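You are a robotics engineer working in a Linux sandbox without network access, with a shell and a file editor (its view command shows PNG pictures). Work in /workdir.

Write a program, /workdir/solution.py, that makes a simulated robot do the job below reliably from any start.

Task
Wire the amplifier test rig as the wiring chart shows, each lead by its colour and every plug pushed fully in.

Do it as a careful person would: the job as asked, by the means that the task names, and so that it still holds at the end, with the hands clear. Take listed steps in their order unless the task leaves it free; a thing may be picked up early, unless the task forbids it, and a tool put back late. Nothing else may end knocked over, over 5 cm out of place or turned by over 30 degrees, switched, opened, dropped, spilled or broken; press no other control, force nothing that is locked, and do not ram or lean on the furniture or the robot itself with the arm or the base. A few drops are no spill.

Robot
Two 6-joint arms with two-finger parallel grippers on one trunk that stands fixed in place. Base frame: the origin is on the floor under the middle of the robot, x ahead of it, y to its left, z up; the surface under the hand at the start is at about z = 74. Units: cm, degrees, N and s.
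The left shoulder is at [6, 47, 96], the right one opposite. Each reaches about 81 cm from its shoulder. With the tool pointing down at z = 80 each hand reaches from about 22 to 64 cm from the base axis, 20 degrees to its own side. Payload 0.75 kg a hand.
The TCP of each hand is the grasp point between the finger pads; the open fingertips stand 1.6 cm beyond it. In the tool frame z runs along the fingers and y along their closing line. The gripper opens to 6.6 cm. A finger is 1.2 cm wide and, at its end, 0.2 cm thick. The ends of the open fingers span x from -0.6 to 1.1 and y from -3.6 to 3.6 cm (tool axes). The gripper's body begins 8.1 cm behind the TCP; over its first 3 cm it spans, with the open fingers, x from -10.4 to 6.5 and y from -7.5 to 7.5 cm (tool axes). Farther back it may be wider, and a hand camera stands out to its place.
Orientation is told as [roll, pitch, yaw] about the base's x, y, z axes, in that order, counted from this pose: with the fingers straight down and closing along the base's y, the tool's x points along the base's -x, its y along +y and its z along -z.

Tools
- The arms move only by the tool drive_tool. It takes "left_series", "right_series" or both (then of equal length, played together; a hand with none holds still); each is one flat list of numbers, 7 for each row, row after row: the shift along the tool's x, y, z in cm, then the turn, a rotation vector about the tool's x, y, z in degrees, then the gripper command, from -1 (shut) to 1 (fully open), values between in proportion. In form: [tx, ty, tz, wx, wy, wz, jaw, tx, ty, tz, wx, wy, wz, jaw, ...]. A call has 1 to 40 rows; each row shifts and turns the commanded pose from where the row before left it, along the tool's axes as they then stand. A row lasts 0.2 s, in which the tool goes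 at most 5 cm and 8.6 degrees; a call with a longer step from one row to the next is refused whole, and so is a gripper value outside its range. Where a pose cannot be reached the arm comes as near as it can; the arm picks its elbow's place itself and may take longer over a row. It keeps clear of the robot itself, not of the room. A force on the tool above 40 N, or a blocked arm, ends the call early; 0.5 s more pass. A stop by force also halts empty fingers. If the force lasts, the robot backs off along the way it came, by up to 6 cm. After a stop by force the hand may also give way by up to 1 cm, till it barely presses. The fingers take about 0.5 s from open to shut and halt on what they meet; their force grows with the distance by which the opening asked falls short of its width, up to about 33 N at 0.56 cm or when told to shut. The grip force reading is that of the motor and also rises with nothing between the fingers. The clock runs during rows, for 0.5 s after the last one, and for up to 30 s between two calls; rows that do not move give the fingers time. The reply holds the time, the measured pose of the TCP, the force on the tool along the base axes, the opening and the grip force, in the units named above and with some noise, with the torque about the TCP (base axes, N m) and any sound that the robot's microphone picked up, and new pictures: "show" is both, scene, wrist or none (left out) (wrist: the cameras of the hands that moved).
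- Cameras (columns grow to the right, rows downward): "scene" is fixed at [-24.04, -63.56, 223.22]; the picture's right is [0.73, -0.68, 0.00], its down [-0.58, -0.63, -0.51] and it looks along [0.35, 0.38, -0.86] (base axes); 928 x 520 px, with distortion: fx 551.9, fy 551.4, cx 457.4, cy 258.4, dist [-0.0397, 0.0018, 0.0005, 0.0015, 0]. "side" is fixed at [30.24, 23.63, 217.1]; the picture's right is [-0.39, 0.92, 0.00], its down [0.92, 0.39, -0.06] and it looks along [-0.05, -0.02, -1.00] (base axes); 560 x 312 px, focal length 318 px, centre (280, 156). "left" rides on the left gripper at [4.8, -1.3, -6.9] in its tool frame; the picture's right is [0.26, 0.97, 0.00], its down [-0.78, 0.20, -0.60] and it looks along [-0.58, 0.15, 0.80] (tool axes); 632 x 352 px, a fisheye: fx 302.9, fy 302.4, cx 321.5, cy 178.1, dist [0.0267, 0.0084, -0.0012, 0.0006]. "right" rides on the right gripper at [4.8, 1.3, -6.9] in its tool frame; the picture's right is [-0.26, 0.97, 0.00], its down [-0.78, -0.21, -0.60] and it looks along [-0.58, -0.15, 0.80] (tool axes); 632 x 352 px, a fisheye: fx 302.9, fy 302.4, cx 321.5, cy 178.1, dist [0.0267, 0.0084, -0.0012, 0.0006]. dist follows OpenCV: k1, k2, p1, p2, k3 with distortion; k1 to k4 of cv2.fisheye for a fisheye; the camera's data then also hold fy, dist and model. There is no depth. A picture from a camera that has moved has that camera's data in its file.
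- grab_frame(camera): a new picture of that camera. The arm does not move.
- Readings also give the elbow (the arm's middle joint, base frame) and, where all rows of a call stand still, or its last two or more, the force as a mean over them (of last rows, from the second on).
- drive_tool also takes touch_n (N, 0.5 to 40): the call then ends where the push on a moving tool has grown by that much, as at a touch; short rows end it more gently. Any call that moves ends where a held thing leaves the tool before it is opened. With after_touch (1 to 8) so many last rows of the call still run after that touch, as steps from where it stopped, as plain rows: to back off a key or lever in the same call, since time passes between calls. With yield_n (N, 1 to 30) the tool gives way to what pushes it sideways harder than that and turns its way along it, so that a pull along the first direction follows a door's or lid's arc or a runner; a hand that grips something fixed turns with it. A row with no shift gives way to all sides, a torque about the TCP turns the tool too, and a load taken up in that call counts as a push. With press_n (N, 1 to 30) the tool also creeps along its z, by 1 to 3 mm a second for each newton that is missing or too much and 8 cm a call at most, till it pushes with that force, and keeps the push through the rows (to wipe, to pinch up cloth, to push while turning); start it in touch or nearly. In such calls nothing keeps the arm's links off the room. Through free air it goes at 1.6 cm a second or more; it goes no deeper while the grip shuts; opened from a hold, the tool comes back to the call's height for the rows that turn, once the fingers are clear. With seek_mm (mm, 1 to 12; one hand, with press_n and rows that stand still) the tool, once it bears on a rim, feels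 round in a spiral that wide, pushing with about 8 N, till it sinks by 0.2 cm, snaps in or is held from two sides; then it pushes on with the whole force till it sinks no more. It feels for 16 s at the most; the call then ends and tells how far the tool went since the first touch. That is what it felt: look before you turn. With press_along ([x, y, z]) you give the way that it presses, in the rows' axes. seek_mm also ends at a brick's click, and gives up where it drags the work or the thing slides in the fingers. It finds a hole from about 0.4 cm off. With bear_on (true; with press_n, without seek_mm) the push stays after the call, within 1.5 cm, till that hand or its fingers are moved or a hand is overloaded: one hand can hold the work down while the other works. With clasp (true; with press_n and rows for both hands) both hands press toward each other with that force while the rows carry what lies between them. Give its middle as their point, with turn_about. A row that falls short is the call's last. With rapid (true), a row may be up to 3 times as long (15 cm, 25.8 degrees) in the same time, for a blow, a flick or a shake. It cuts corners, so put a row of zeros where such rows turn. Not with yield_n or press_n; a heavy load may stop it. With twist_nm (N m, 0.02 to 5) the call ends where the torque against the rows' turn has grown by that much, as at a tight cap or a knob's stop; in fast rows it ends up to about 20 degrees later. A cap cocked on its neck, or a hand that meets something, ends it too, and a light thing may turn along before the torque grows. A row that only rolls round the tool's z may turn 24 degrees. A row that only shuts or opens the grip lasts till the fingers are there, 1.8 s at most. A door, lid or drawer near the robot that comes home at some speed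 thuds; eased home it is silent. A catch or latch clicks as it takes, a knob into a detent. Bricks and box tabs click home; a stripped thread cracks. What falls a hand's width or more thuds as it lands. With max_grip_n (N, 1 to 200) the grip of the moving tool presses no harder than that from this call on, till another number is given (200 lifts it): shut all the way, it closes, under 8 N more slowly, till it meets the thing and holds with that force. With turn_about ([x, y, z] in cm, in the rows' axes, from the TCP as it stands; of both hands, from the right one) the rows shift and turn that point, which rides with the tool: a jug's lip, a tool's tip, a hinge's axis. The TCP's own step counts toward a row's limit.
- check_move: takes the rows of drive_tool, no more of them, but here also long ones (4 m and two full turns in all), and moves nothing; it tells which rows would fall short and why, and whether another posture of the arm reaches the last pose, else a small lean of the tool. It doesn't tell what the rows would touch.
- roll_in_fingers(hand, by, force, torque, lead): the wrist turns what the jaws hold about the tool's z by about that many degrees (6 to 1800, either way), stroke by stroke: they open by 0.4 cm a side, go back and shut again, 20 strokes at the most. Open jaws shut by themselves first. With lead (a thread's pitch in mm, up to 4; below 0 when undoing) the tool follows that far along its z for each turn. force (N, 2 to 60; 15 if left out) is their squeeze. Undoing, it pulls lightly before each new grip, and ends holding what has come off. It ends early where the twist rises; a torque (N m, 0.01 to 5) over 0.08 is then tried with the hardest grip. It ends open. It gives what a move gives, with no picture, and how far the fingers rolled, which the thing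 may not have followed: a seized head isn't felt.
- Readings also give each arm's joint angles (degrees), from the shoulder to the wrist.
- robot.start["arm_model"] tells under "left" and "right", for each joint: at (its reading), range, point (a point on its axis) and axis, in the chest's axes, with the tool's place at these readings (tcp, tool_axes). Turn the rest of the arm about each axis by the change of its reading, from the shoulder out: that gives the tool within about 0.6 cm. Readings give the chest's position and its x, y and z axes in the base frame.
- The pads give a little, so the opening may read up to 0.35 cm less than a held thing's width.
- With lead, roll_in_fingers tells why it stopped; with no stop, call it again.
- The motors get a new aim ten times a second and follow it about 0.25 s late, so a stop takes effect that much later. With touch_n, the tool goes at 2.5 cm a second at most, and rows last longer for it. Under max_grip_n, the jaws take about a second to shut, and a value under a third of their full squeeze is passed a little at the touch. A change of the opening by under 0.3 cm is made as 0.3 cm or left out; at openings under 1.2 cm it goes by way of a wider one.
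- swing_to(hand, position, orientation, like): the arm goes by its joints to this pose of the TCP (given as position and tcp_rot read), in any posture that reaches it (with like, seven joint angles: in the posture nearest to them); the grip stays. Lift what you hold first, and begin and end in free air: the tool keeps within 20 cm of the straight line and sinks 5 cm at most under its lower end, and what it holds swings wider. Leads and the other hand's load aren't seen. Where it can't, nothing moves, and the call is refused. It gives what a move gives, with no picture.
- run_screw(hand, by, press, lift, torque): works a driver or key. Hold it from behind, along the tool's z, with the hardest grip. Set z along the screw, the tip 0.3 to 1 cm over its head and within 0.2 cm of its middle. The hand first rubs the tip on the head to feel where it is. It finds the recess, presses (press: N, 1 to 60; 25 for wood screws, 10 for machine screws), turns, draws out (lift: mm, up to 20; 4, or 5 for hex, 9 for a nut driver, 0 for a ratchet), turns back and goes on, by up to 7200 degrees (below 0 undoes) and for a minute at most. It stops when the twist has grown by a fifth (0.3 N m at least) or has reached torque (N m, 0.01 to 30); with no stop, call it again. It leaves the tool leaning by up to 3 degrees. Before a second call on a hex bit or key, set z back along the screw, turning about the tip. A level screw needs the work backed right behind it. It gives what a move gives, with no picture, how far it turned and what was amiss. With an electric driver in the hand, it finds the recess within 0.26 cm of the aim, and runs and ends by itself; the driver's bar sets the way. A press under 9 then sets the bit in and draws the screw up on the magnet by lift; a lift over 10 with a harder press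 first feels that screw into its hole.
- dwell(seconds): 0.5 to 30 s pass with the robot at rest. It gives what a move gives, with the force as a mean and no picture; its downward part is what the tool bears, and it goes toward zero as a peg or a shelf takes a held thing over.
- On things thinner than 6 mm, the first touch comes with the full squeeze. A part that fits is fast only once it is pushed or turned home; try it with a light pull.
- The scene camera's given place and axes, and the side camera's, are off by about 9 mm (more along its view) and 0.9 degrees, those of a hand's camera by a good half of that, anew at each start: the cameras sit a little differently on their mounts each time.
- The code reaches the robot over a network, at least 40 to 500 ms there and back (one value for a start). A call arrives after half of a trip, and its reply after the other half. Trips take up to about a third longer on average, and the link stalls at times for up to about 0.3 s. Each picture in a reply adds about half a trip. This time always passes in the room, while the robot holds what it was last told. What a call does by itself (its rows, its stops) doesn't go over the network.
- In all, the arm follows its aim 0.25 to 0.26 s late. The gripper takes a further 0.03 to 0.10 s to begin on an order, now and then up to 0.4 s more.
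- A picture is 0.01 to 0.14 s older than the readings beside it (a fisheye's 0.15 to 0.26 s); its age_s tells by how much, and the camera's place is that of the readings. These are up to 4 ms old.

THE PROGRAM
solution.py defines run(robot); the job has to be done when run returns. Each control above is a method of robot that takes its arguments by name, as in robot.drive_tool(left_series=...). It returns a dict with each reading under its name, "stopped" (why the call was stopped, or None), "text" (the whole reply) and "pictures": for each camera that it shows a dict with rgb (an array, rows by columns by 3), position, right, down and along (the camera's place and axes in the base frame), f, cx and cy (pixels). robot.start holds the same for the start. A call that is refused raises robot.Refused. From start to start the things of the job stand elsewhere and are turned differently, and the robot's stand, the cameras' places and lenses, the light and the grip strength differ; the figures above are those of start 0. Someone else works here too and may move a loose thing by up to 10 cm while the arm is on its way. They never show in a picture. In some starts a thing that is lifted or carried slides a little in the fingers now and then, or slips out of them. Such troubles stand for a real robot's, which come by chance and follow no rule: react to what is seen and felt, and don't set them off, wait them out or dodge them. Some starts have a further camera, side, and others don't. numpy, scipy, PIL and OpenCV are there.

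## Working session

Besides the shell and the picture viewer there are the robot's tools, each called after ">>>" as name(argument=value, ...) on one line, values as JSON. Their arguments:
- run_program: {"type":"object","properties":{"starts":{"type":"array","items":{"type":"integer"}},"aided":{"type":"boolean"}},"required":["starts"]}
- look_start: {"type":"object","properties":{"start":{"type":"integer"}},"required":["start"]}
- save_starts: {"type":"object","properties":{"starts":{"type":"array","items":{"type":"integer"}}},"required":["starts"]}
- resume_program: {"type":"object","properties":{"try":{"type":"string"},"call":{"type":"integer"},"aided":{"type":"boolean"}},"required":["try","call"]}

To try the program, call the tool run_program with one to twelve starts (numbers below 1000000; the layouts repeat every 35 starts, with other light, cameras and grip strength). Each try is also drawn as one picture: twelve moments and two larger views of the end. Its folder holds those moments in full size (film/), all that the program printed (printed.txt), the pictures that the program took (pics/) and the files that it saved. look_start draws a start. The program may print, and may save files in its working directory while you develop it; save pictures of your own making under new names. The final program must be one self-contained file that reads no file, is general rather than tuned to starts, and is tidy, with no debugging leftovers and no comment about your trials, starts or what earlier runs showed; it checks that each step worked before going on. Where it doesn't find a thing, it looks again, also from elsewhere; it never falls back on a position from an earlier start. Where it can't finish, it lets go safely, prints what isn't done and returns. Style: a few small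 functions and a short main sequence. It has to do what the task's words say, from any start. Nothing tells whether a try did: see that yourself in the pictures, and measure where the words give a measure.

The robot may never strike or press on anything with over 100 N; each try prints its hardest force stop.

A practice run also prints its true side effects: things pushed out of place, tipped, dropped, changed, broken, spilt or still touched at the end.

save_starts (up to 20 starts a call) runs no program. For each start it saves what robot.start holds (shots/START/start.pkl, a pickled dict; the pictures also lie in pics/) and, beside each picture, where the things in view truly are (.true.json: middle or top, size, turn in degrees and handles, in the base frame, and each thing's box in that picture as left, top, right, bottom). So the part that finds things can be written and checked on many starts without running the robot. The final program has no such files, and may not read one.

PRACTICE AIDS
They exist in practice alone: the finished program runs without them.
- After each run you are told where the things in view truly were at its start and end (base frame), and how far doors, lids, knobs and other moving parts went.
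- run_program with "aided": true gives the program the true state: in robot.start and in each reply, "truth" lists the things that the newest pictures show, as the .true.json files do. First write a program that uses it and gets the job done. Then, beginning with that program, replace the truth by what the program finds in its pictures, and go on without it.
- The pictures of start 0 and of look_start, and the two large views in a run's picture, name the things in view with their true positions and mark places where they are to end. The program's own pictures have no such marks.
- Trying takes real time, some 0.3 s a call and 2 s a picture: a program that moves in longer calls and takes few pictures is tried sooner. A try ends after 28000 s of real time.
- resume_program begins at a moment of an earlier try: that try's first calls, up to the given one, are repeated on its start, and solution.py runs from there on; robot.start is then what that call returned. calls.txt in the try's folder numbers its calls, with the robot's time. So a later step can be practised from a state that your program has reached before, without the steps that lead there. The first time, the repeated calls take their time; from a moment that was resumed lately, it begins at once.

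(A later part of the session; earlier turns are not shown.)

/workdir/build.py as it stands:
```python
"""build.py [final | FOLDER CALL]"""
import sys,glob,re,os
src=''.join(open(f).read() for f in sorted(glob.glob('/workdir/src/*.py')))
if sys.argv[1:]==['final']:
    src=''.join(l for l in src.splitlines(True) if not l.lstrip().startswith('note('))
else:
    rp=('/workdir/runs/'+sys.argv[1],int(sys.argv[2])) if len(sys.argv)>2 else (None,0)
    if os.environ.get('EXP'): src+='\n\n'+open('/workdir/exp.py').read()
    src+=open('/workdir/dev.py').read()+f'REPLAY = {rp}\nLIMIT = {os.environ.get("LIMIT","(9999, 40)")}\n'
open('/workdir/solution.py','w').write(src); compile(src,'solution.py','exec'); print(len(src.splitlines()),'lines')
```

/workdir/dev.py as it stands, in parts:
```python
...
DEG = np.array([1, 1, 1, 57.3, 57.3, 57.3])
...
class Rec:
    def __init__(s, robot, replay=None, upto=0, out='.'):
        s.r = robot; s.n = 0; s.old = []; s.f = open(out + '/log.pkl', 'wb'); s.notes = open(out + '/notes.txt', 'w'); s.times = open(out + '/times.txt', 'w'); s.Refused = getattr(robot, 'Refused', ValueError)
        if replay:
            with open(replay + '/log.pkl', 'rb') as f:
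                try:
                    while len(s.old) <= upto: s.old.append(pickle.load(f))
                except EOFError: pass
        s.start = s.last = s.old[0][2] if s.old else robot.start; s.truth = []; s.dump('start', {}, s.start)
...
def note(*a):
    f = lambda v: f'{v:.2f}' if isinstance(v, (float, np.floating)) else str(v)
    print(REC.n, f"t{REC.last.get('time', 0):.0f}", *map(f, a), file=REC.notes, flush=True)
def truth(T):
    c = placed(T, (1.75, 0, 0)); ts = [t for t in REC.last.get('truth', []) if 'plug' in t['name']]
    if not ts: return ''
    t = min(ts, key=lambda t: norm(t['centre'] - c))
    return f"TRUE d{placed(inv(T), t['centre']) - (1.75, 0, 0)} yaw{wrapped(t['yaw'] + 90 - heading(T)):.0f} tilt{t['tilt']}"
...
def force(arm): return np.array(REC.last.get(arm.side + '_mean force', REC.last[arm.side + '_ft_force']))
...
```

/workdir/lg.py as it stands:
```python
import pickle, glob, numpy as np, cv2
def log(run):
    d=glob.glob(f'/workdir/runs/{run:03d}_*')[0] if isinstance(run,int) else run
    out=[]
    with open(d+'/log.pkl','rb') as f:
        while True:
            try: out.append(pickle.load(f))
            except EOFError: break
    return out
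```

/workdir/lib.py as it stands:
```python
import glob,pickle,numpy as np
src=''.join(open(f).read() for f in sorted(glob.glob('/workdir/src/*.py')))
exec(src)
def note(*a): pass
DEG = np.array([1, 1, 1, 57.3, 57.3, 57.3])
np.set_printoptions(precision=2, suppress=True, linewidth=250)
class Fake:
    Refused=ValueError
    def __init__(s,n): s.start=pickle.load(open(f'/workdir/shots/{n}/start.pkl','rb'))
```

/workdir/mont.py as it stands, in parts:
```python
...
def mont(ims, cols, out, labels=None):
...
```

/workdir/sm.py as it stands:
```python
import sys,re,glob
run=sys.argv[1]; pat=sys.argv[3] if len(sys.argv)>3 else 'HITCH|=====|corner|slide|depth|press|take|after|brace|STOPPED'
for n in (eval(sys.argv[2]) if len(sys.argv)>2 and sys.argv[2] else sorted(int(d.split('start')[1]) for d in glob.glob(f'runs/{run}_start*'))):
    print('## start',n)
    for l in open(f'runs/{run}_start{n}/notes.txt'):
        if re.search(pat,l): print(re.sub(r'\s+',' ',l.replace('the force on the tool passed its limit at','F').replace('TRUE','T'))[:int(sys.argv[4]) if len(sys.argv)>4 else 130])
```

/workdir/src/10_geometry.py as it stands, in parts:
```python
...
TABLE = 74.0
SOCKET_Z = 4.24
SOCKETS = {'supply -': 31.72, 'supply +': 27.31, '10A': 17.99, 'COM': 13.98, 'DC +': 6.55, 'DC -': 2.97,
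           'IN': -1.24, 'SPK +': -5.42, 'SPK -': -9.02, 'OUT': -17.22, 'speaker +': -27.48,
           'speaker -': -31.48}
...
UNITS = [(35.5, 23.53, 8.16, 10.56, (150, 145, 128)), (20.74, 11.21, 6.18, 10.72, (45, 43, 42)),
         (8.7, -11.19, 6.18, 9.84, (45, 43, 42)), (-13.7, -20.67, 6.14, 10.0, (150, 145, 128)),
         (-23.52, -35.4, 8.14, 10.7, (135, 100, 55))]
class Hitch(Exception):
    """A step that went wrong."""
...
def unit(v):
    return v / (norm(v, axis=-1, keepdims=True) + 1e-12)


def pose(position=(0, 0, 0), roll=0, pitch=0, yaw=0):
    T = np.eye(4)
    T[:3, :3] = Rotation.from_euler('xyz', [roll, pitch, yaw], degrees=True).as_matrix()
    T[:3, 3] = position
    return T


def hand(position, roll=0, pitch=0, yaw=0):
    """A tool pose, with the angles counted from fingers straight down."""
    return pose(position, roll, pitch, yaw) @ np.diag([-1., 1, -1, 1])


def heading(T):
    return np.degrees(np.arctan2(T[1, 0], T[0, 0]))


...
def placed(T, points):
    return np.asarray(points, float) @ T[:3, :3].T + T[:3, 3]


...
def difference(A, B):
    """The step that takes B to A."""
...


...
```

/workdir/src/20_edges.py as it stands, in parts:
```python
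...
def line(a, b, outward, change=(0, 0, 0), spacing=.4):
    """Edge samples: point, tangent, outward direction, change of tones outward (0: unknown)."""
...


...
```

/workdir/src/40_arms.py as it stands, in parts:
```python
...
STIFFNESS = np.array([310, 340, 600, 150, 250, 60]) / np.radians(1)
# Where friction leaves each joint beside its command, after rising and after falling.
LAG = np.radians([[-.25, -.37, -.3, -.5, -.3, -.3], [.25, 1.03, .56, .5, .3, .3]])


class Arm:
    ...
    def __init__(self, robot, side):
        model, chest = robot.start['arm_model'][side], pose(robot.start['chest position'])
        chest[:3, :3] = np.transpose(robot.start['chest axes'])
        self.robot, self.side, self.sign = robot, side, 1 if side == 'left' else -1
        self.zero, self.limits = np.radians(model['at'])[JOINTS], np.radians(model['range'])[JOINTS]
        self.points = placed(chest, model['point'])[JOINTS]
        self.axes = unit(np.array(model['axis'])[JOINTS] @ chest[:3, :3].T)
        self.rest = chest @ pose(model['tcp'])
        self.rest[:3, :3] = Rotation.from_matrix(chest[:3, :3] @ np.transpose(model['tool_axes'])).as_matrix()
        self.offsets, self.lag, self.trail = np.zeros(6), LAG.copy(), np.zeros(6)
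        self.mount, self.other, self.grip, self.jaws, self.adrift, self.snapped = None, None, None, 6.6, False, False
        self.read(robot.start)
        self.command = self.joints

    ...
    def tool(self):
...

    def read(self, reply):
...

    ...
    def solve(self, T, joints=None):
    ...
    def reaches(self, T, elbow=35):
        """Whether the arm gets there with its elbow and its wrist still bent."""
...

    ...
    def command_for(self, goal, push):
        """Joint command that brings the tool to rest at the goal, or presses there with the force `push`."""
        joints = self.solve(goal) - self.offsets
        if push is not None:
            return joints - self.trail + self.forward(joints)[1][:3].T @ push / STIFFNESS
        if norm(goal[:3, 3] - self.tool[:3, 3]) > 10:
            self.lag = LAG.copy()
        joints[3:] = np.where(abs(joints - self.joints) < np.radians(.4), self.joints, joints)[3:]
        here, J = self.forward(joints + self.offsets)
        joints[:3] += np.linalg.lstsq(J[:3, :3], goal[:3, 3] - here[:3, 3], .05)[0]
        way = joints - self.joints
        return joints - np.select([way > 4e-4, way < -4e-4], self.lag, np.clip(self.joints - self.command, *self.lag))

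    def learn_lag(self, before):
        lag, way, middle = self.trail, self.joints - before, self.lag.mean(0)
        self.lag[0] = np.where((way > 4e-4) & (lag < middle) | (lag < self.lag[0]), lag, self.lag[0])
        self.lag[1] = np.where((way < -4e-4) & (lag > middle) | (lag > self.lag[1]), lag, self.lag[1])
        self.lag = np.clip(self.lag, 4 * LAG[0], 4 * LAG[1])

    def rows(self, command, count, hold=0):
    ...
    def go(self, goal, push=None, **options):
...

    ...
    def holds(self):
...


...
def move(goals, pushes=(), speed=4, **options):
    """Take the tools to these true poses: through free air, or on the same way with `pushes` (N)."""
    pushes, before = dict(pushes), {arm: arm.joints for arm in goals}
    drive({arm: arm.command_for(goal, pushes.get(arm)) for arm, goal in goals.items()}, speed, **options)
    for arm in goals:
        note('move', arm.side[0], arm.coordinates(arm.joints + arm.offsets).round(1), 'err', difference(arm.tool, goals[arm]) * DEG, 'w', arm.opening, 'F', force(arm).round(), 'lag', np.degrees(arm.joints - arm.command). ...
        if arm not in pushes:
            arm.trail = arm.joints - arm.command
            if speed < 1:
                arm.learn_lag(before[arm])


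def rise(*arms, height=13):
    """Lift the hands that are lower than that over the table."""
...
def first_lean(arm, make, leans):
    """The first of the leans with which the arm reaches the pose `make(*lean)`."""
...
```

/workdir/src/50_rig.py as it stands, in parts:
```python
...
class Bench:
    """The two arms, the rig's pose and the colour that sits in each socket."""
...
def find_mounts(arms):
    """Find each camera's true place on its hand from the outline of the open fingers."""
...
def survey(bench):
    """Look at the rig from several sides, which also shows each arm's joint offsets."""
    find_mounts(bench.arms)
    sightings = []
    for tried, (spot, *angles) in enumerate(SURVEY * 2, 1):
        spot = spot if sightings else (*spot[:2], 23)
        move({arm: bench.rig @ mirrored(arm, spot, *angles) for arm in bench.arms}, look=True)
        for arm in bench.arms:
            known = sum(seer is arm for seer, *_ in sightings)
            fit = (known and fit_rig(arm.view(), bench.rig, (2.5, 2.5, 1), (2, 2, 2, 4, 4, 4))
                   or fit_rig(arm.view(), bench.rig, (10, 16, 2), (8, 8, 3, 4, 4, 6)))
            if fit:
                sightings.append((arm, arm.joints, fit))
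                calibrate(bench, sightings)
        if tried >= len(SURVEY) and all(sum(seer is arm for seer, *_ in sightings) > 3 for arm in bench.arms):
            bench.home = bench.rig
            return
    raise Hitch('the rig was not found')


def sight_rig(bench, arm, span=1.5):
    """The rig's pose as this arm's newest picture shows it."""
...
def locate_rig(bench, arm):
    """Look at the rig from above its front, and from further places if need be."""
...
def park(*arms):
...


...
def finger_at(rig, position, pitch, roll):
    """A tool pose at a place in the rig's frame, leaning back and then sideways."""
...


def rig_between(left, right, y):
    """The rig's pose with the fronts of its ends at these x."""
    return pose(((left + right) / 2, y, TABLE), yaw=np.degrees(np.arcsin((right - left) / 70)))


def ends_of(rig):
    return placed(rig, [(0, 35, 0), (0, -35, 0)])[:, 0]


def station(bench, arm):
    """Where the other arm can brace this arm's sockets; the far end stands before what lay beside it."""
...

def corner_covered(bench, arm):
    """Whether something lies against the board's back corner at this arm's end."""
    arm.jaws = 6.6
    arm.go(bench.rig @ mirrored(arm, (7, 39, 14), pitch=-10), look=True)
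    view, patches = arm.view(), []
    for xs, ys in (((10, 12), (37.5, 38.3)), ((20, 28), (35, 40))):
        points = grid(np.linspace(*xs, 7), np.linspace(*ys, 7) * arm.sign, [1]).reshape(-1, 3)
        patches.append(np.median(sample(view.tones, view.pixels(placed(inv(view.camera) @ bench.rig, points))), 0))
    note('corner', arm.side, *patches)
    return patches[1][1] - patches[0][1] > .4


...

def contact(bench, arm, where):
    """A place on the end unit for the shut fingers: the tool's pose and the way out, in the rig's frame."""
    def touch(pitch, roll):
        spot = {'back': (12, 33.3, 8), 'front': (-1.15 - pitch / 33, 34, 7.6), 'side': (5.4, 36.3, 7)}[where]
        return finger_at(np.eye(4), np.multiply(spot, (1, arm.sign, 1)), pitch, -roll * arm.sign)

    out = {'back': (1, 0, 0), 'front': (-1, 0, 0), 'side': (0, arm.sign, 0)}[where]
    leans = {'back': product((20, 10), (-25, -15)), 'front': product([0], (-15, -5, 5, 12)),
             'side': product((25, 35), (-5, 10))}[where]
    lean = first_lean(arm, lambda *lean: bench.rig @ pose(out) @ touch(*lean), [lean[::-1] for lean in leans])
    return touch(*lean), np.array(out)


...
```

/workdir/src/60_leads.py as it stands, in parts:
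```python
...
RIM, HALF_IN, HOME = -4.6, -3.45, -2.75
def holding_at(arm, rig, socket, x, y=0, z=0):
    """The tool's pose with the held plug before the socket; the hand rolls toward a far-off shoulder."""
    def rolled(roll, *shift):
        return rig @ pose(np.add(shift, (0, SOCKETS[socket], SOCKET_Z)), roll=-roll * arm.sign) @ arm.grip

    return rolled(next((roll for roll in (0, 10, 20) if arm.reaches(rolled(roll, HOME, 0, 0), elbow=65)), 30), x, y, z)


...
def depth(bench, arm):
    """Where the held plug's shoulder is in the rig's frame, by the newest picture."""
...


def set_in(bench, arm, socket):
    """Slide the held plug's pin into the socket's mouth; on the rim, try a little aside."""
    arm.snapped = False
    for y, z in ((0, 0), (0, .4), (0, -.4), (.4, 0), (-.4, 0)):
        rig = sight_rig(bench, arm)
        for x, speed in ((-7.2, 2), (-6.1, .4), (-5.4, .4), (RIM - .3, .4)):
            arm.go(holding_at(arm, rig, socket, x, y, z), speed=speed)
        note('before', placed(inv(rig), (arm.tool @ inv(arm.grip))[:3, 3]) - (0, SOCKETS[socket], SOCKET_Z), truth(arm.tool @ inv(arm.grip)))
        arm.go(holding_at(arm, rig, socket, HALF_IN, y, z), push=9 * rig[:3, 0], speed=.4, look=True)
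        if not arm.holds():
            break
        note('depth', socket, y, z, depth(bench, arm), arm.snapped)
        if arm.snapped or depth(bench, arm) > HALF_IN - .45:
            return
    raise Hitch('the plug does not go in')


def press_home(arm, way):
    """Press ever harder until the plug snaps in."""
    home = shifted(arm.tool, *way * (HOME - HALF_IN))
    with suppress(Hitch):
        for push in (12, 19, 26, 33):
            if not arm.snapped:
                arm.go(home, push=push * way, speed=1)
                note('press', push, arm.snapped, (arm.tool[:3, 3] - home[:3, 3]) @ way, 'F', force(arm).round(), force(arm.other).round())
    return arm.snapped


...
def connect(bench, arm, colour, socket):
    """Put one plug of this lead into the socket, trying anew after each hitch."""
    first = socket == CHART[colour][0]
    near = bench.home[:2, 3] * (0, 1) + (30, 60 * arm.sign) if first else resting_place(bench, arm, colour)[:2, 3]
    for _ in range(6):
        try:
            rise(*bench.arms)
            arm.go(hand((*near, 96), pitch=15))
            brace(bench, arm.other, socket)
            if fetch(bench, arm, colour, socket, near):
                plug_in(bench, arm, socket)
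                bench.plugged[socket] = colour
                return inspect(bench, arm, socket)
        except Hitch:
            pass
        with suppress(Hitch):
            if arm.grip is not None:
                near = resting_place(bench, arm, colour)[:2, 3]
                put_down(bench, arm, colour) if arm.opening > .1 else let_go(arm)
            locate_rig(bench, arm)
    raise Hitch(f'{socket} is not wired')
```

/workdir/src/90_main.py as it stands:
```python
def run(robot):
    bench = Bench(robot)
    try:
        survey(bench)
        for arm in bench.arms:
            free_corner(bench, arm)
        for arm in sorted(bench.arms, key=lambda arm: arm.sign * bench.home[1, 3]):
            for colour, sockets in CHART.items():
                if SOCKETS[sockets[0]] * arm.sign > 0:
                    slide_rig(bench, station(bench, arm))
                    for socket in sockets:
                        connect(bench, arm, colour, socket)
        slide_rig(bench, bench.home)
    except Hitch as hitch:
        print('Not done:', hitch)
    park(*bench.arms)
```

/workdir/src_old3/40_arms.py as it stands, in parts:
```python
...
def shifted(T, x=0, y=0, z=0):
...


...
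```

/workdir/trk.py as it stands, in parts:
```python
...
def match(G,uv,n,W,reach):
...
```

```bash
cd /workdir && cat > q4.py <<'E'
exec(open('lib.py').read())
import re,glob
b=Bench(Fake(0)); A={'l':b.arms[0],'r':b.arms[1]}
rows=[]
for d in sorted(glob.glob('runs/02[4-9]*')+glob.glob('runs/03[0-2]*')):
    prev={}
    for l in open(d+'/notes.txt'):
        if 'reset' in l or 'HITCH' in l: prev={}
        m=re.match(r'(\d+) t\d+ move (\w) \[(.*?)\] err \[(.*?)\] w (\S+) F \[(.*?)\] lag \[(.*?)\]',l)
        if not m: continue
        c,lag=np.array(m[3].split(),float),np.array(m[7].split(),float); a=A[m[2]]
        j=a.solve(hand(c[:3],*c[3:]))
        if m[2] in prev and c[2]>84.5:
            rows.append((int(d.split('start')[1]),a.sign,norm(c[:2]-a.points[0,:2]),*np.degrees(j),*np.degrees(j-prev[m[2]]),*lag))
        prev[m[2]]=j
R=np.array(rows); np.save('q4.npy',R); print(R.shape)
W=np.full((720,1200,3),255,np.uint8)
for k in range(6):
    x0,y0=400*(k%3),360*(k//3)+200
    for v in range(-2,4): cv2.line(W,(x0,y0-55*v),(x0+390,y0-55*v),(200,200,200) if v else (0,0,0))
    for r in range(20,80,10): cv2.putText(W,str(r),(x0+(r-15)*6,y0+130),0,.4,(0,0,0))
    for r in R:
        w=r[9+k]
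        if abs(w)>3: cv2.circle(W,(int(x0+(r[2]-15)*6),int(y0-55*r[15+k])),2,((255,0,0) if r[1]>0 else (200,160,0)) if w>0 else ((0,0,255) if r[1]>0 else (0,140,255)),-1)
cv2.imwrite('v/a.png',W)
E
python q4.py
```

```text
(1429, 21)
```

View /workdir/v/a.png

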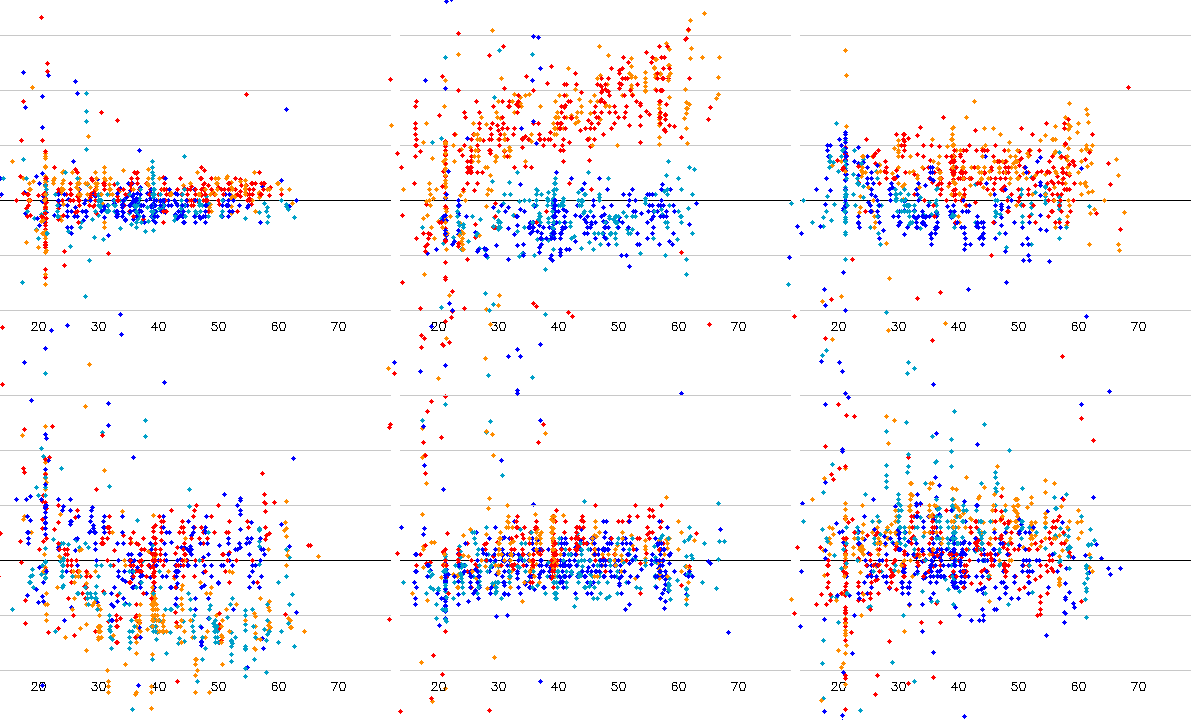

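```bash
cd /workdir && python - <<'E'
import re
def sub(f,a,b,cnt=1):
    s=open(f).read(); assert a in s,(f,a); open(f,'w').write(s.replace(a,b,cnt))
f='src/40_arms.py'
sub(f,"""# Where friction leaves each joint beside its command, after rising and after falling.
LAG = np.radians([[-.25, -.37, -.3, -.5, -.3, -.3], [.25, 1.03, .56, .5, .3, .3]])
""","""

def usual_lag(reach):
    \"\"\"Where weight and friction leave each joint beside its command, after rising and after falling.\"\"\"
    return np.radians([[-.25, reach / 70 - 1, -.3, -.5, -.3, -.3], [.25, reach / 24 - .2, .6, .5, .3, .3]])
""")
sub(f,"self.offsets, self.lag, self.trail = np.zeros(6), LAG.copy(), np.zeros(6)","self.offsets, self.lag, self.trail = np.zeros(6), usual_lag(30), np.zeros(6)")
sub(f,"= None, None, None, 6.6, False, False","= None, None, None, 6.6, True, False")
sub(f,"""        if norm(goal[:3, 3] - self.tool[:3, 3]) > 10:
            self.lag = LAG.copy()
""","""        if norm(goal[:3, 3] - self.tool[:3, 3]) > 4:
            self.lag = usual_lag(norm(goal[:2, 3] - self.points[0, :2]))
""")
sub(f,"""        lag, way, middle = self.trail, self.joints - before, self.lag.mean(0)
""","""        lag, way, middle = np.clip(self.trail, *self.lag + [[-.02], [.02]]), self.joints - before, self.lag.mean(0)
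""")
sub(f,"        self.lag = np.clip(self.lag, 4 * LAG[0], 4 * LAG[1])\n","")
sub(f,"'lag', np.degrees(arm.joints - arm.command).round(1))","'lag', np.degrees(arm.joints - arm.command).round(1), 'v', speed, 'P' * (arm in pushes))")
f='src/50_rig.py'
sub(f,"    find_mounts(bench.arms)\n","    rise(*bench.arms)\n    find_mounts(bench.arms)\n")
s=open(f).read()
i=s.index("def rig_between")
j=s.index("def corner_covered"); k=s.index("def contact(")
s=s[:i]+'''def ends_of(rig):
    return placed(rig, [(0, 35, 0), (0, -35, 0)])[:, 0]


'''+s[j:k]+'''def contact(bench, arm, out):
    """The tool's pose in the rig's frame with the shut fingers at the back (out = 1) or front of an end unit."""
    def touch(pitch):
        spot = (12, 33.3, 8) if out > 0 else (-1.15 - pitch / 33, 34, 7.6)
        return finger_at(np.eye(4), np.multiply(spot, (1, arm.sign, 1)), pitch, -20 * arm.sign * (out > 0))

    pitches = (-25, -15) if out > 0 else (-15, -5, 5)
    return touch(*first_lean(arm, lambda pitch: bench.rig @ pose((out, 0, 0)) @ touch(pitch), product(pitches)))


def shove(bench, arms, out, goal):
    """Slide the rig to the goal with fingers at the back (out = 1) or front of these arms' end units."""
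    def poses(rig, gap, up=0):
        return {arm: rig @ pose((gap * out, 0, up)) @ touch for arm, touch in contacts.items()}

    park(*bench.arms)
    contacts, start = {arm: contact(bench, arm, out) for arm in arms}, bench.rig
    for arm in arms:
        arm.jaws = 0
    for gap, up in ((-1.2 * out, 6) if out > 0 else (1.3, 6), (1.3, 2.6), (1.3, 0)):
        move(poses(start, gap, up))
    move(poses(start, .4), speed=.5)
    bench.rig = goal
    move(poses(goal, 0), {arm: (-5.5 * out, 0, 0) for arm in arms}, speed=.7)
    move(poses(goal, 1.3), speed=1.5)
    move(poses(goal, 1, 6))


def slide_rig(bench, wanted):
    """Bring the fronts of the rig's left and right end to these x, looking after each shove."""
    for _ in range(6):
        ends = ends_of(bench.rig)
        out = 1 if max(ends - wanted) > 2 else -1
        excess = (ends - wanted) * out
        note('slide miss', ends - wanted, bench.rig[1, 3])
        if max(excess) <= 2:
            return
        arms, (left, right) = list(compress(bench.arms, excess > 1)), np.where(excess > 1, wanted, ends)
        with suppress(Hitch):
            shove(bench, arms, out, pose(((left + right) / 2, bench.rig[1, 3], TABLE), yaw=np.degrees((right - left) / 70)))
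        locate_rig(bench, arms[0])
    raise Hitch('the rig could not be moved')


def brace(bench, arm, socket):
    """Bear down on the rig's back edge with the shut fingers, as near to the socket as the arm reaches."""
    def hook(y, back, gap=0, z=6.2):
        return finger_at(bench.rig, (back + 1.65 + gap, y, z), -17, -33 * arm.sign)

    spots = [(y, back) for left, right, _, back, _ in UNITS[1:-1] for y in np.linspace(right + 1, left - 1, 9) - arm.sign * .5
             if (y - SOCKETS[socket]) * arm.sign > 8]
    spots = [spot for spot in sorted(spots, key=lambda spot: spot[0] * arm.sign) if arm.reaches(hook(*spot), elbow=62)]
    if not spots:
        raise Hitch('the rig is out of reach')
    (y, back), arm.jaws = spots[0], 0
    arm.go(shifted(hook(y, back, -1, 13), y=5 * arm.sign))
    arm.go(shifted(hook(y, back, .7, 8.5), y=arm.sign))
    arm.go(hook(y, back, .7))
    arm.go(hook(y, back, .1), speed=.5)
    arm.trail = np.zeros(6)
    arm.go(hook(y, back), push=(-12, 0, -20), speed=.5)
    note('brace', y, placed(inv(bench.rig), arm.tool[:3, 3]) - (back + 1.65, y, 6.2), force(arm).round(), np.degrees(arm.joints[2]))
    if norm(arm.tool[:3, 3] - hook(y, back)[:3, 3]) > 2:
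        raise Hitch('the rig is not held')


'''
open(f,'w').write(s)
f='src/60_leads.py'
sub(f,"""    return rolled(next((roll for roll in (0, 10, 20) if arm.reaches(rolled(roll, HOME, 0, 0), elbow=65)), 30), x, y, z)
""","""    rolls = (roll for elbow in (70, 60, 35) for roll in range(0, 50, 10) if arm.reaches(rolled(roll, HOME, 0, 0), elbow))
    return rolled(next(rolls, 40), x, y, z)
""")
s=open(f).read()
i=s.index("def set_in"); j=s.index("def press_home")
s=s[:i]+'''def line_up(arm, goal, way):
    """Glide down to the goal along the way, in short steps that make up for the joints' friction."""
    for _ in range(3):
        for back, up in ((2.4, 1.6), (1.4, .8), (.6, .3), (0, 0)):
            arm.go(shifted(goal, *(0, 0, up) - back * way), speed=2 if back > 2 else .4)
        note('lined', difference(arm.tool, goal) * DEG)
        if norm(np.cross(arm.tool[:3, 3] - goal[:3, 3], way)) < .2:
            return


def set_in(bench, arm, socket):
    """Slide the held plug's pin into the socket's mouth; on the rim, try a little aside."""
    arm.snapped = False
    for y, z in ((0, 0), (0, .35), (0, -.35), (.35, 0), (-.35, 0)):
        rig = sight_rig(bench, arm)
        line_up(arm, holding_at(arm, rig, socket, RIM - .3, y, z), rig[:3, 0])
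        note('before', placed(inv(rig), (arm.tool @ inv(arm.grip))[:3, 3]) - (0, SOCKETS[socket], SOCKET_Z), truth(arm.tool @ inv(arm.grip)))
        arm.go(holding_at(arm, rig, socket, RIM + .4, y, z), push=rig[:3, 0], speed=.4)
        arm.go(holding_at(arm, rig, socket, HALF_IN, y, z), push=9 * rig[:3, 0], speed=.4, look=True)
        if not arm.holds():
            break
        note('depth', socket, y, z, depth(bench, arm), arm.snapped, np.degrees(arm.joints[2]), bench.rig[:2, 3], heading(bench.rig))
        if arm.snapped or depth(bench, arm) > HALF_IN - .45:
            return
    raise Hitch('the plug does not go in')


'''+s[j:]
open(f,'w').write(s)
sub(f,"arm.go(home, push=push * way, speed=1)","arm.go(home, push=push * way, speed=.5)")
open('src/90_main.py','w').write('''def run(robot):
    bench = Bench(robot)
    try:
        survey(bench)
        for colour, sockets in CHART.items():
            for socket in sockets:
                slide_rig(bench, np.clip(bench.home[0, 3] - 12, 38, 42))
                connect(bench, bench.arms[SOCKETS[sockets[0]] < 0], colour, socket)
        slide_rig(bench, ends_of(bench.home))
    except Hitch as hitch:
        print('Not done:', hitch)
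    park(*bench.arms)
''')
open('exp.py','w').write('''_survey = survey
def survey(bench):
    global CHART
    _survey(bench)
    order = ['black', 'green', 'red'] if bench.home[1, 3] > 0 else ['white', 'yellow', 'black']
    CHART = {c: CHART[c] for c in order}
''')
E
EXP=1 LIMIT="(400,6)" python build.py
```

```text
1144 lines
```

>>> run_program(starts=[33,7,0,13], aided=true)

```text
start 33: the program ran to its end; ended at 227 s after 117 calls; force stops 4, the hardest at 40 N; side effects: rig was pushed out of place; rig is still touched; picture: runs/034_start33/film.png
truly, at the start (base frame, cm): patch lead middle [34.2, 90.7, 74.2]; banana plug middle [32.7, 79.4, 74.6], turned -178.0 degrees; banana plug middle [36.5, 79.5, 74.6], turned -178.0 degrees; patch lead middle [40.3, 76.8, 74.2]; banana plug middle [34.2, 67.2, 74.6], turned 157.0 degrees; banana plug middle [37.7, 65.7, 74.6], turned 157.0 degrees; patch lead middle [51.5, 87.6, 74.2]; banana plug middle [46.1, 77.5, 74.6], turned 161.0 degrees; banana plug middle [49.7, 76.3, 74.6], turned 161.0 degrees; patch lead middle [30.2, -57.1, 74.2]; jack plug middle [28.4, -46.0, 74.6], turned 0.0 degrees; jack plug middle [32.2, -46.0, 74.6], turned 0.0 degrees; patch lead middle [40.9, -61.7, 74.4]; banana plug middle [34.1, -52.8, 74.6], turned 24.0 degrees; banana plug middle [37.4, -50.8, 74.6], turned 22.0 degrees; patch lead middle [43.3, -61.5, 74.4]
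truly, at the end (base frame, cm): patch lead middle [34.3, 90.0, 74.2]; banana plug middle [32.7, 79.4, 74.6], turned -178.0 degrees; banana plug middle [36.2, 78.3, 74.6], turned -177.0 degrees; patch lead middle [40.2, 76.6, 74.2]; banana plug middle [34.2, 67.2, 74.6], turned 157.0 degrees; banana plug middle [37.6, 65.3, 74.7], turned 161.0 degrees; patch lead middle [26.7, 63.4, 75.9]; banana plug middle [39.0, 55.6, 78.3], turned -94.0 degrees; banana plug middle [30.7, 75.0, 74.6], turned -101.0 degrees; patch lead middle [30.2, -57.1, 74.2]; jack plug middle [28.4, -46.0, 74.6], turned 0.0 degrees; jack plug middle [32.2, -46.0, 74.6], turned 0.0 degrees; patch lead middle [40.9, -61.7, 74.4]; banana plug middle [34.1, -52.8, 74.6], turned 24.0 degrees; banana plug middle [37.4, -50.8, 74.6], turned 22.0 degrees; patch lead middle [43.3, -61.5, 74.4]
calls 118 sim 226.7 real 1681

start 7: the program ran to its end; ended at 197 s after 104 calls; force stops 2, the hardest at 43 N; side effects: rig is still touched; picture: runs/034_start7/film.png
truly, at the start (base frame, cm): patch lead middle [27.5, 55.3, 74.2]; banana plug middle [24.8, 44.2, 74.6], turned 180.0 degrees; banana plug middle [28.6, 44.2, 74.6], turned 180.0 degrees; patch lead middle [17.3, 69.9, 74.1]; banana plug middle [20.4, 59.0, 74.6], turned -154.0 degrees; banana plug middle [23.9, 60.6, 74.6], turned -154.0 degrees; patch lead middle [46.0, 62.7, 74.2]; banana plug middle [38.1, 54.5, 74.6], turned 145.0 degrees; banana plug middle [41.2, 52.3, 74.6], turned 145.0 degrees; patch lead middle [22.6, -79.5, 74.2]; jack plug middle [21.4, -68.3, 74.6], turned -4.0 degrees; jack plug middle [25.2, -68.5, 74.6], turned -4.0 degrees; patch lead middle [30.8, -78.3, 74.2]; banana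 plug middle [29.4, -67.0, 74.6], turned -3.0 degrees; banana plug middle [33.2, -67.1, 74.6], turned -3.0 degrees; patch lead middle [38.5, -81.3, 74.2]
truly, at the end (base frame, cm): patch lead middle [27.5, 55.3, 74.2]; banana plug middle [24.8, 44.2, 74.6], turned 180.0 degrees; banana plug middle [28.6, 44.2, 74.6], turned 180.0 degrees; patch lead middle [17.3, 69.9, 74.1]; banana plug middle [20.4, 59.0, 74.6], turned -154.0 degrees; banana plug middle [23.9, 60.6, 74.6], turned -154.0 degrees; patch lead middle [46.0, 62.7, 74.2]; banana plug middle [38.1, 54.5, 74.6], turned 145.0 degrees; banana plug middle [41.2, 52.3, 74.6], turned 145.0 degrees; patch lead middle [22.6, -79.5, 74.2]; jack plug middle [21.4, -68.3, 74.6], turned -4.0 degrees; jack plug middle [25.2, -68.5, 74.6], turned -4.0 degrees; patch lead middle [30.8, -78.3, 74.2]; banana plug middle [29.4, -67.0, 74.6], turned -3.0 degrees; patch lead middle [26.1, -46.0, 75.2]; banana plug middle [37.5, -39.3, 78.3], turned -88.0 degrees
calls 105 sim 197.2 real 958

start 0: the program ran to its end; ended at 346 s after 165 calls; force stops 2, the hardest at 40 N; side effects: rig was pushed out of place; rig is still touched; picture: runs/034_start0/film.png
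truly, at the start (base frame, cm): patch lead middle [36.1, 70.9, 74.2]; banana plug middle [36.5, 59.5, 74.6], turned -168.0 degrees; banana plug middle [40.2, 60.3, 74.6], turned -168.0 degrees; patch lead middle [23.2, 85.1, 74.2]; banana plug middle [26.0, 74.1, 74.6], turned -156.0 degrees; banana plug middle [29.4, 75.7, 74.6], turned -156.0 degrees; patch lead middle [32.1, 69.8, 74.4]; banana plug middle [29.0, 58.7, 74.6], turned 178.0 degrees; banana plug middle [32.8, 58.6, 74.6], turned 178.0 degrees; patch lead middle [34.0, -70.1, 74.2]; jack plug middle [35.7, -60.9, 74.6], turned 8.0 degrees; jack plug middle [39.5, -60.4, 74.6], turned 8.0 degrees; patch lead middle [25.6, -58.8, 74.2]; banana plug middle [24.3, -47.5, 74.6], turned -3.0 degrees; banana plug middle [28.1, -47.7, 74.6], turned -3.0 degrees; patch lead middle [43.2, -60.8, 74.2]
truly, at the end (base frame, cm): patch lead middle [36.1, 70.9, 74.2]; banana plug middle [36.5, 59.5, 74.6], turned -168.0 degrees; banana plug middle [40.2, 60.3, 74.6], turned -168.0 degrees; patch lead middle [23.1, 85.1, 74.2]; patch lead middle [28.6, 24.7, 76.9]; banana plug middle [35.6, 38.9, 78.3], turned -91.0 degrees; banana plug middle [34.6, 10.2, 78.3], turned -92.0 degrees; patch lead middle [34.0, -70.1, 74.2]; jack plug middle [35.7, -60.9, 74.6], turned 8.0 degrees; jack plug middle [39.5, -60.4, 74.6], turned 8.0 degrees; patch lead middle [25.6, -58.8, 74.2]; banana plug middle [24.3, -47.5, 74.6], turned -3.0 degrees; banana plug middle [28.1, -47.7, 74.6], turned -3.0 degrees; patch lead middle [43.2, -60.8, 74.2]; banana plug middle [41.2, -49.6, 74.6], turned 0.0 degrees; banana plug middle [45.0, -49.6, 74.6], turned 0.0 degrees
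calls 166 sim 345.9 real 1684

start 13: the program ran to its end; ended at 208 s after 98 calls; force stops 2, the hardest at 65 N; side effects: rig is still touched; picture: runs/034_start13/film.png
truly, at the start (base frame, cm): patch lead middle [40.4, 61.4, 74.2]; banana plug middle [36.1, 50.9, 74.6], turned 167.0 degrees; banana plug middle [39.8, 50.1, 74.6], turned 167.0 degrees; patch lead middle [22.6, 66.8, 74.2]; banana plug middle [25.0, 55.7, 74.6], turned -158.0 degrees; banana plug middle [28.6, 57.1, 74.6], turned -158.0 degrees; patch lead middle [46.4, 70.1, 74.2]; banana plug middle [44.7, 58.8, 74.6], turned -179.0 degrees; banana plug middle [48.5, 58.9, 74.6], turned -179.0 degrees; patch lead middle [30.3, -74.1, 74.2]; jack plug middle [27.9, -63.9, 74.6], turned 18.0 degrees; jack plug middle [31.5, -62.7, 74.6], turned 18.0 degrees; patch lead middle [33.0, -80.1, 74.4]; banana plug middle [33.1, -69.5, 74.6], turned -9.0 degrees; banana plug middle [36.9, -70.2, 74.6], turned -9.0 degrees; patch lead middle [36.3, -74.5, 74.2]
truly, at the end (base frame, cm): patch lead middle [40.4, 61.4, 74.2]; banana plug middle [36.1, 50.9, 74.6], turned 167.0 degrees; banana plug middle [39.8, 50.1, 74.6], turned 167.0 degrees; patch lead middle [22.6, 66.8, 74.2]; banana plug middle [25.0, 55.7, 74.6], turned -158.0 degrees; banana plug middle [28.6, 57.1, 74.6], turned -158.0 degrees; patch lead middle [46.4, 70.1, 74.2]; banana plug middle [44.7, 58.8, 74.6], turned -179.0 degrees; banana plug middle [48.5, 58.9, 74.6], turned -179.0 degrees; patch lead middle [30.3, -74.0, 74.2]; jack plug middle [27.8, -63.7, 74.6], turned 16.0 degrees; jack plug middle [31.4, -62.6, 74.6], turned 22.0 degrees; patch lead middle [27.1, -61.4, 74.8];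 banana plug middle [31.5, -68.1, 74.7], turned 60.0 degrees; banana plug middle [32.7, -71.2, 74.9], turned 18.0 degrees; patch lead middle [30.0, -47.9, 76.8]
calls 99 sim 207.7 real 1048
```

```bash
cd /workdir && python sm.py 034 "[33,7,0,13]" "HITCH|=====|slide|depth| press |after | brace |lined|take " 125 | grep -v STOPPED
```

```text
## start 33
9 t31 slide miss [12.33 11.67] 11.94 
20 t52 slide miss [0.33 0. ] 12.10 
26 t66 brace -14.20 [-0.26 0.1 0.38] [ 4. -5. 35.] 71.91 
27 t67 HITCH the arm was stopped @ fetch>search>go>move>drive 
29 t70 ===== black supply - [47.7 78.9 74.55] -108.39 T d[ 0.08 -1.07 0.05] yaw-1 tilt90 
37 t84 take 1.04 table 73.70 held-plug [ 0.06 -0.02 -0.3 0. 0. -0.04] T d[ 0.27 -1.2 0.35] yaw0 tilt90 
46 t101 lined [ 0.02 -0.03 0.05 -0.1 -0.14 0.2 ] 
48 t104 depth supply - 0 0 -3.62 False 138.70 [39.94 12.03] -0.40 
49 t106 press 12 False 0.21 F [-16. 4. -4.] [ 1. 1. -1.] 
50 t108 press 19 False 0.54 F [-16. 5. -6.] [4. 1. 0.] 
51 t109 press 26 False 1.10 F [-15. 4. -9.] [ 4. 2. -1.] 
52 t110 press 33 False 1.51 F [-15. 6. -12.] [ 6. 2. -1.] 
57 t120 press 12 False 0.10 F [-12. -1. -7.] [ 6. 2. -1.] 
58 t121 press 19 False 0.65 F [-7. -2. -7.] [ 5. 1. -0.] 
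59 t122 press 26 False 1.19 F [-7. -2. -9.] [ 4. 1. -1.] 
60 t123 press 33 False 1.52 F [-10. -1. -9.] [ 4. 2. -0.] 
60 t123 HITCH the plug does not snap in @ connect>plug_in 
63 t129 HITCH the arm was stopped @ connect>put_down>go>move>drive 
70 t141 HITCH the rig is not in sight @ connect>locate_rig>sight_rig 
76 t155 brace -18.55 [-0.37 0.16 0.46] [ -5. -19. 35.] 62.94 
77 t157 ===== black supply - [40.67 68.67 74.55] 34.06 T d[-0.56 0.81 0.15] yaw6 tilt84 
79 t158 HITCH the arm was stopped @ fetch>look_closely>go>move>drive 
81 t161 ===== black supply - [40.72 68.67 74.55] 34.72 T d[-0.6 0.82 0.15] yaw5 tilt84 
89 t172 take 1.04 table 74.05 held-plug [-0.09 0.14 0.05 -8.45 -5.35 -0.12] T d[-0.41 0.77 0.13] yaw3 tilt87 
98 t187 lined [-0.19 -0. -0.05 -0.01 0.43 -0.32] 
100 t190 HITCH the rig is not in sight @ connect>plug_in>set_in>depth>sight_rig 
117 t227 HITCH the arm was stopped @ connect>brace>go>move>drive 
## start 7
9 t32 slide miss [7.61 7.64] -7.96 
20 t49 slide miss [-0.07 0.23] -8.11 
26 t62 brace 7.20 [-0.09 0.62 -1. ] [11. 3. 25.] 69.11 
27 t64 ===== white speaker - [ 36.06 -72.19 74.55] 90.11 T d[3.35 2.84 0.05] yaw-3 tilt90 
35 t76 take 1.02 table 73.80 held-plug [ 0.09 -0. -0.2 0. 0. 0.05] T d[3.34 2.98 0.25] yaw-3 tilt90 
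44 t91 lined [-0.05 0.07 -0.01 -0.08 0.19 0.12] 
46 t94 depth speaker - 0 0 -3.44 False 140.65 [37.82 -8.08] 0.60 
47 t95 press 12 True -0.29 F [-29. -2. 6.] [14. -0. 25.] 
51 t101 after speaker - [37.81 -8.14 74. ] 0.71 T d[ -4.33 -27.42 -3.64] yaw86 tilt90 
51 t101 slide miss [-0.63 0.24] -8.14 
58 t115 brace 4.96 [-0.28 0.24 -0.77] [ 9. 2. 28.] 63.37 
59 t116 ===== white SPK - [ 31.89 -57.47 74.55] -44.67 T d[ 5.95 -5.93 0.05] yaw132 tilt90 
62 t120 HITCH the white plug is not where it was seen @ connect>fetch>look_closely 
69 t135 ===== white SPK - [ 31.92 -57.66 74.55] -42.78 T d[ 5.6 -6.06 0.05] yaw130 tilt90 
72 t139 HITCH the white plug is not where it was seen @ connect>fetch>look_closely 
74 t143 HITCH the arm was stopped @ fetch>search>go>move>drive 
76 t144 HITCH the arm was stopped @ fetch>search>go>move>drive 
81 t156 HITCH no loose white plug was found @ connect>fetch 
90 t173 brace 4.96 [ 0.04 0.24 -0.26] [ 0. 12. 27.] 67.36 
91 t174 ===== white SPK - [ 31.86 -57.44 74.55] -45.49 T d[ 6.08 -5.82 0.05] yaw132 tilt90 
94 t178 HITCH the white plug is not where it was seen @ connect>fetch>look_closely 
101 t193 ===== white SPK - [ 31.89 -57.64 74.55] -42.75 T d[ 5.64 -6.06 0.05] yaw130 tilt90 
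104 t197 HITCH the white plug is not where it was seen @ connect>fetch>look_closely 
## start 0
9 t32 slide miss [12.2 11.8] 7.03 
20 t53 slide miss [0.42 0.09] 7.17 
26 t67 brace -5.22 [ 0.24 -0.51 -0.36] [ 4. -8. 27.] 62.33 
27 t69 ===== black supply - [29.14 60.29 74.55] -91.73 T d[-0.15 -0.09 0.05] yaw-0 tilt90 
35 t82 take 1.02 table 73.90 held-plug [ 0. -0. -0.1 0. 0. -0.41] T d[-0.03 -0. 0.15] yaw1 tilt90 
44 t98 lined [ 0.12 -0.08 0.12 0.03 -0.12 0.29] 
46 t102 depth supply - 0 0 -3.43 False 138.21 [39.16 7.21] -0.20 
47 t104 press 12 True -0.08 F [-26. 2. 7.] [12. -2. 27.] 
51 t110 after supply - [39.15 7.14 74. ] -0.13 T d[0.17 0.24 0.06] yaw0 tilt91 
51 t110 slide miss [0.27 0.1 ] 7.14 
58 t125 brace -5.22 [-0.21 -0.39 -0.86] [ 2. -7. 24.] 62.67 
59 t126 ===== black DC - [34.67 53.14 74.55] 35.71 T d[0.28 0.21 0.05] yaw0 tilt90 
67 t138 take 1.02 table 73.87 held-plug [ 0.01 -0.02 -0.13 0. 0. -0.42] T d[0.25 0.09 0.18] yaw1 tilt90 
76 t154 lined [ 0. 0.11 0.11 -0.04 0.2 0.02] 
78 t158 depth DC - 0 0 -3.48 False 92.41 [38.19 6.88] -0.73 
79 t160 press 12 False -0.58 F [-32. 22. 8.] [14. 2. 25.] 
80 t161 HITCH the arm was stopped @ plug_in>press_home>go>move>drive 
85 t170 press 12 False -0.57 F [-18. 7. -2.] [0. 0. 1.] 
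86 t171 press 19 False 0.03 F [-16. 6. -6.] [2. 0. 1.] 
87 t172 press 26 False 0.17 F [-21. -1. -5.] [3. 0. 0.] 
88 t174 press 33 False 1.15 F [-20. 3. -8.] [10. 2. -0.] 
88 t174 HITCH the plug does not snap in @ connect>plug_in 
90 t177 HITCH the arm was stopped @ connect>put_down>rise>move>drive 
103 t200 brace -5.22 [ 0.19 -0.21 -0.25] [10. -2. 28.] 65.75 
114 t229 ===== black DC - [34.01 9.75 74.55] -1.82 T d[0.4 1.32 3.75] yaw1 tilt90 
117 t233 HITCH the black plug is not where it was seen @ connect>fetch>look_closely 
120 t239 HITCH no loose black plug was found @ connect>fetch 
128 t257 brace -5.22 [ 0.28 -0.33 -0.41] [10. -1. 24.] 69.40 
141 t290 HITCH no loose black plug was found @ connect>fetch 
149 t308 brace -5.22 [ 0.32 -0.29 -0.37] [ 9. -5. 25.] 72.93 
162 t342 ===== black DC - [32.05 11.12 74.55] -1.54 T d[ 0.83 -0.85 3.75] yaw-0 tilt90 
165 t346 HITCH the black plug is not where it was seen @ connect>fetch>look_closely 
165 t346 ===== black DC - [ 34.03 -18.93 74.55] 89.33 T d[27.38 -0.23 3.75] yaw-91 tilt90 
## start 13
9 t33 slide miss [11.9 12.1] -2.85 
20 t54 slide miss [-0.11 0.14] -2.92 
26 t68 brace 2.73 [ 0.27 0.6 -0.54] [-3. 16. 30.] 68.26 
27 t70 ===== white speaker - [ 40.54 -65.92 74.55] 75.25 T d[-6.82 2.43 0.05] yaw6 tilt90 
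35 t83 take 1.04 table 73.95 held-plug [-0.28 0.07 -0.05 0. 0. -0.02] T d[-6.86 2.05 0.1 ] yaw6 tilt90 
44 t100 lined [ 0.01 -0.11 -0.08 -0.33 -0.17 0.82] 
46 t104 depth speaker - 0 0 -3.29 False 135.60 [38.86 -3.01] 0.26 
47 t106 press 12 True -0.22 F [-33. -7. 8.] [11. 4. 31.] 
51 t112 after speaker - [38.8 -3.06 74. ] 0.30 T d[ -6.72 -28.02 -3.64] yaw112 tilt90 
51 t112 slide miss [-0.37 -0. ] -3.06 
58 t127 brace 2.73 [-0.51 0.2 -1.06] [ 5. 5. 26.] 68.93 
59 t129 ===== white SPK - [ 34.89 -62.79 74.55] -39.88 T d[-4.55 -2.09 0.05] yaw152 tilt90 
62 t133 HITCH the white plug is not where it was seen @ connect>fetch>look_closely 
64 t138 ===== white SPK - [ 34.89 -62.77 74.55] -39.34 T d[-4.56 -2.08 0.05] yaw151 tilt90 
67 t143 HITCH the white plug is not where it was seen @ connect>fetch>look_closely 
69 t147 ===== white SPK - [ 34.9 -62.87 74.55] -39.53 T d[-4.62 -2.02 0.05] yaw152 tilt90 
72 t152 HITCH the white plug is not where it was seen @ connect>fetch>look_closely 
78 t167 HITCH the arm was stopped @ fetch>search>go>move>drive 
80 t170 HITCH the arm was stopped @ fetch>search>go>move>drive 
85 t182 HITCH no loose white plug was found @ connect>fetch 
94 t202 brace 0.49 [ 0.08 0.29 -0.32] [ 4. 9. 28.] 68.04 
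95 t203 ===== white SPK - [ 34.87 -62.77 74.55] -40.23 T d[-4.51 -2.11 0.05] yaw152 tilt90 
98 t208 HITCH the white plug is not where it was seen @ connect>fetch>look_closely 
```

```bash
cd /workdir && grep -E "^(7[3-8]) " runs/034_start7/notes.txt | grep -v cand | cut -c1-200;  grep -E "^(7[6-9]|8[01]) " runs/034_start13/notes.txt | grep -v cand | cut -c1-200; grep -E "^(62) " runs/034_start{7,13}/notes.txt | cut -c1-200; cat > pv.py <<'E'
"""pv.py RUN 'start:call start:call ...' [cols] [scale]: hand pictures, turned upright"""
from lg import *; from mont import *
import sys
ims=[];lab=[];C={}
k=float(sys.argv[4]) if len(sys.argv)>4 else 1
for it in sys.argv[2].split():
    n,i=map(int,it.split(':'))
    if n not in C: C={n:log(f'runs/{sys.argv[1]}_start{n}')}
    for s,p in C[n][i][2].get('pictures',{}).items():
        a=p['rgb'][...,::-1] if s in('scene','side') else p['rgb'][::-1,::-1,::-1]
        ims.append(cv2.resize(np.clip((a/255.)**.75*255,0,255).astype(np.uint8),None,fx=k,fy=k,interpolation=cv2.INTER_AREA)); lab.append(f'{n}:{i} {s}')
mont(ims,int(sys.argv[3]) if len(sys.argv)>3 else 2,'v/a.png',lab)
E
python pv.py 034 "7:59 7:62 13:59 13:62"
```

```text
73 t140 move r [ 31.6 -57.6  86.8  -0.3  -6.6 -42.5] err [-0.3   0.23 -0.18  0.56  0.54 -0.11] w 4.19 F [ 0. -0. -9.] lag [0.2 1.  1.  0.  0.  0. ] v 4 
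74 t143 STOPPED stopped in row 10 (right hand): the force on the tool passed its limit at 43 N (the readings are from after the stop); the commanded pose is now the m
74 t143 HITCH the arm was stopped @ fetch>search>go>move>drive
75 t144 reset right [ 0.1  -0.01  0.12 -0.03 -0.16  0.21]
76 t144 STOPPED stopped in row 3 (right hand): the force on the tool passed its limit at 40 N (the readings are from after the stop); the commanded pose is now the me
76 t144 HITCH the arm was stopped @ fetch>search>go>move>drive
77 t145 reset right [-0.08  0.08  0.44  0.06 -0.15  0.1 ]
78 t150 move r [ 25.5 -21.4  96.2   0.3  14.9  -0.2] err [-0.46 -0.36  0.15  0.34 -0.15 -0.28] w 6.60 F [-7. -7. -2.] lag [-0.2 -0.2  1.1 -0.3 -0.1 -0.1] v 4 
76 t161 move r [ 37.1 -37.   95.7   0.2  15.7  -0.1] err [ 0.12 -0.   -0.28  0.18  0.69 -0.11] w 6.58 F [-11.  -3.  -3.] lag [-0.5  0.2  0.2 -0.2 -0.1 -0.5] v 4 
77 t163 move r [ 26.2 -36.9  95.4  -0.1  16.   -0.4] err [ 0.19  0.13 -0.61 -0.12  0.97 -0.39] w 6.58 F [10.  3.  0.] lag [-0.4  2.3 -0.4 -0.2 -0.2 -0.2] v 4 
78 t167 STOPPED stopped in row 14 (right hand): the force on the tool passed its limit at 65 N (the readings are from after the stop); the commanded pose is now the m
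78 t167 HITCH the arm was stopped @ fetch>search>go>move>drive
79 t168 reset right [-0.06  0.03  0.12  0.15 -0.11 -0.24]
80 t170 STOPPED stopped in row 5 (right hand): the force on the tool passed its limit at 40 N (the readings are from after the stop); the commanded pose is now the me
80 t170 HITCH the arm was stopped @ fetch>search>go>move>drive
81 t171 reset right [ 0.06  0.17 -0.07  0.    0.06  0.17]
runs/034_start7/notes.txt:62 t120 move r [ 31.9 -57.8  80.3  -0.2  -7.5 -44.4] err [-0.48  0.12 -0.37  0.25  0.52  0.25] w 4.19 F [2. 0. 6.] lag [ 0.1 -0.3  0.4  0.6 -0.2 -0.8] v 4 
runs/034_start7/notes.txt:62 t120 HITCH the white plug is not where it was seen @ connect>fetch>look_closely
runs/034_start13/notes.txt:62 t133 move r [ 35.  -62.9  80.1  -0.2  -7.4 -39.7] err [-0.34  0.28 -0.56  0.25  0.59  0.17] w 4.19 F [ 1. -2.  6.] lag [-0.1  0.1  0.3  0.3 -0.3 -0.1] v 4 
runs/034_start13/notes.txt:62 t133 HITCH the white plug is not where it was seen @ connect>fetch>look_closely
```

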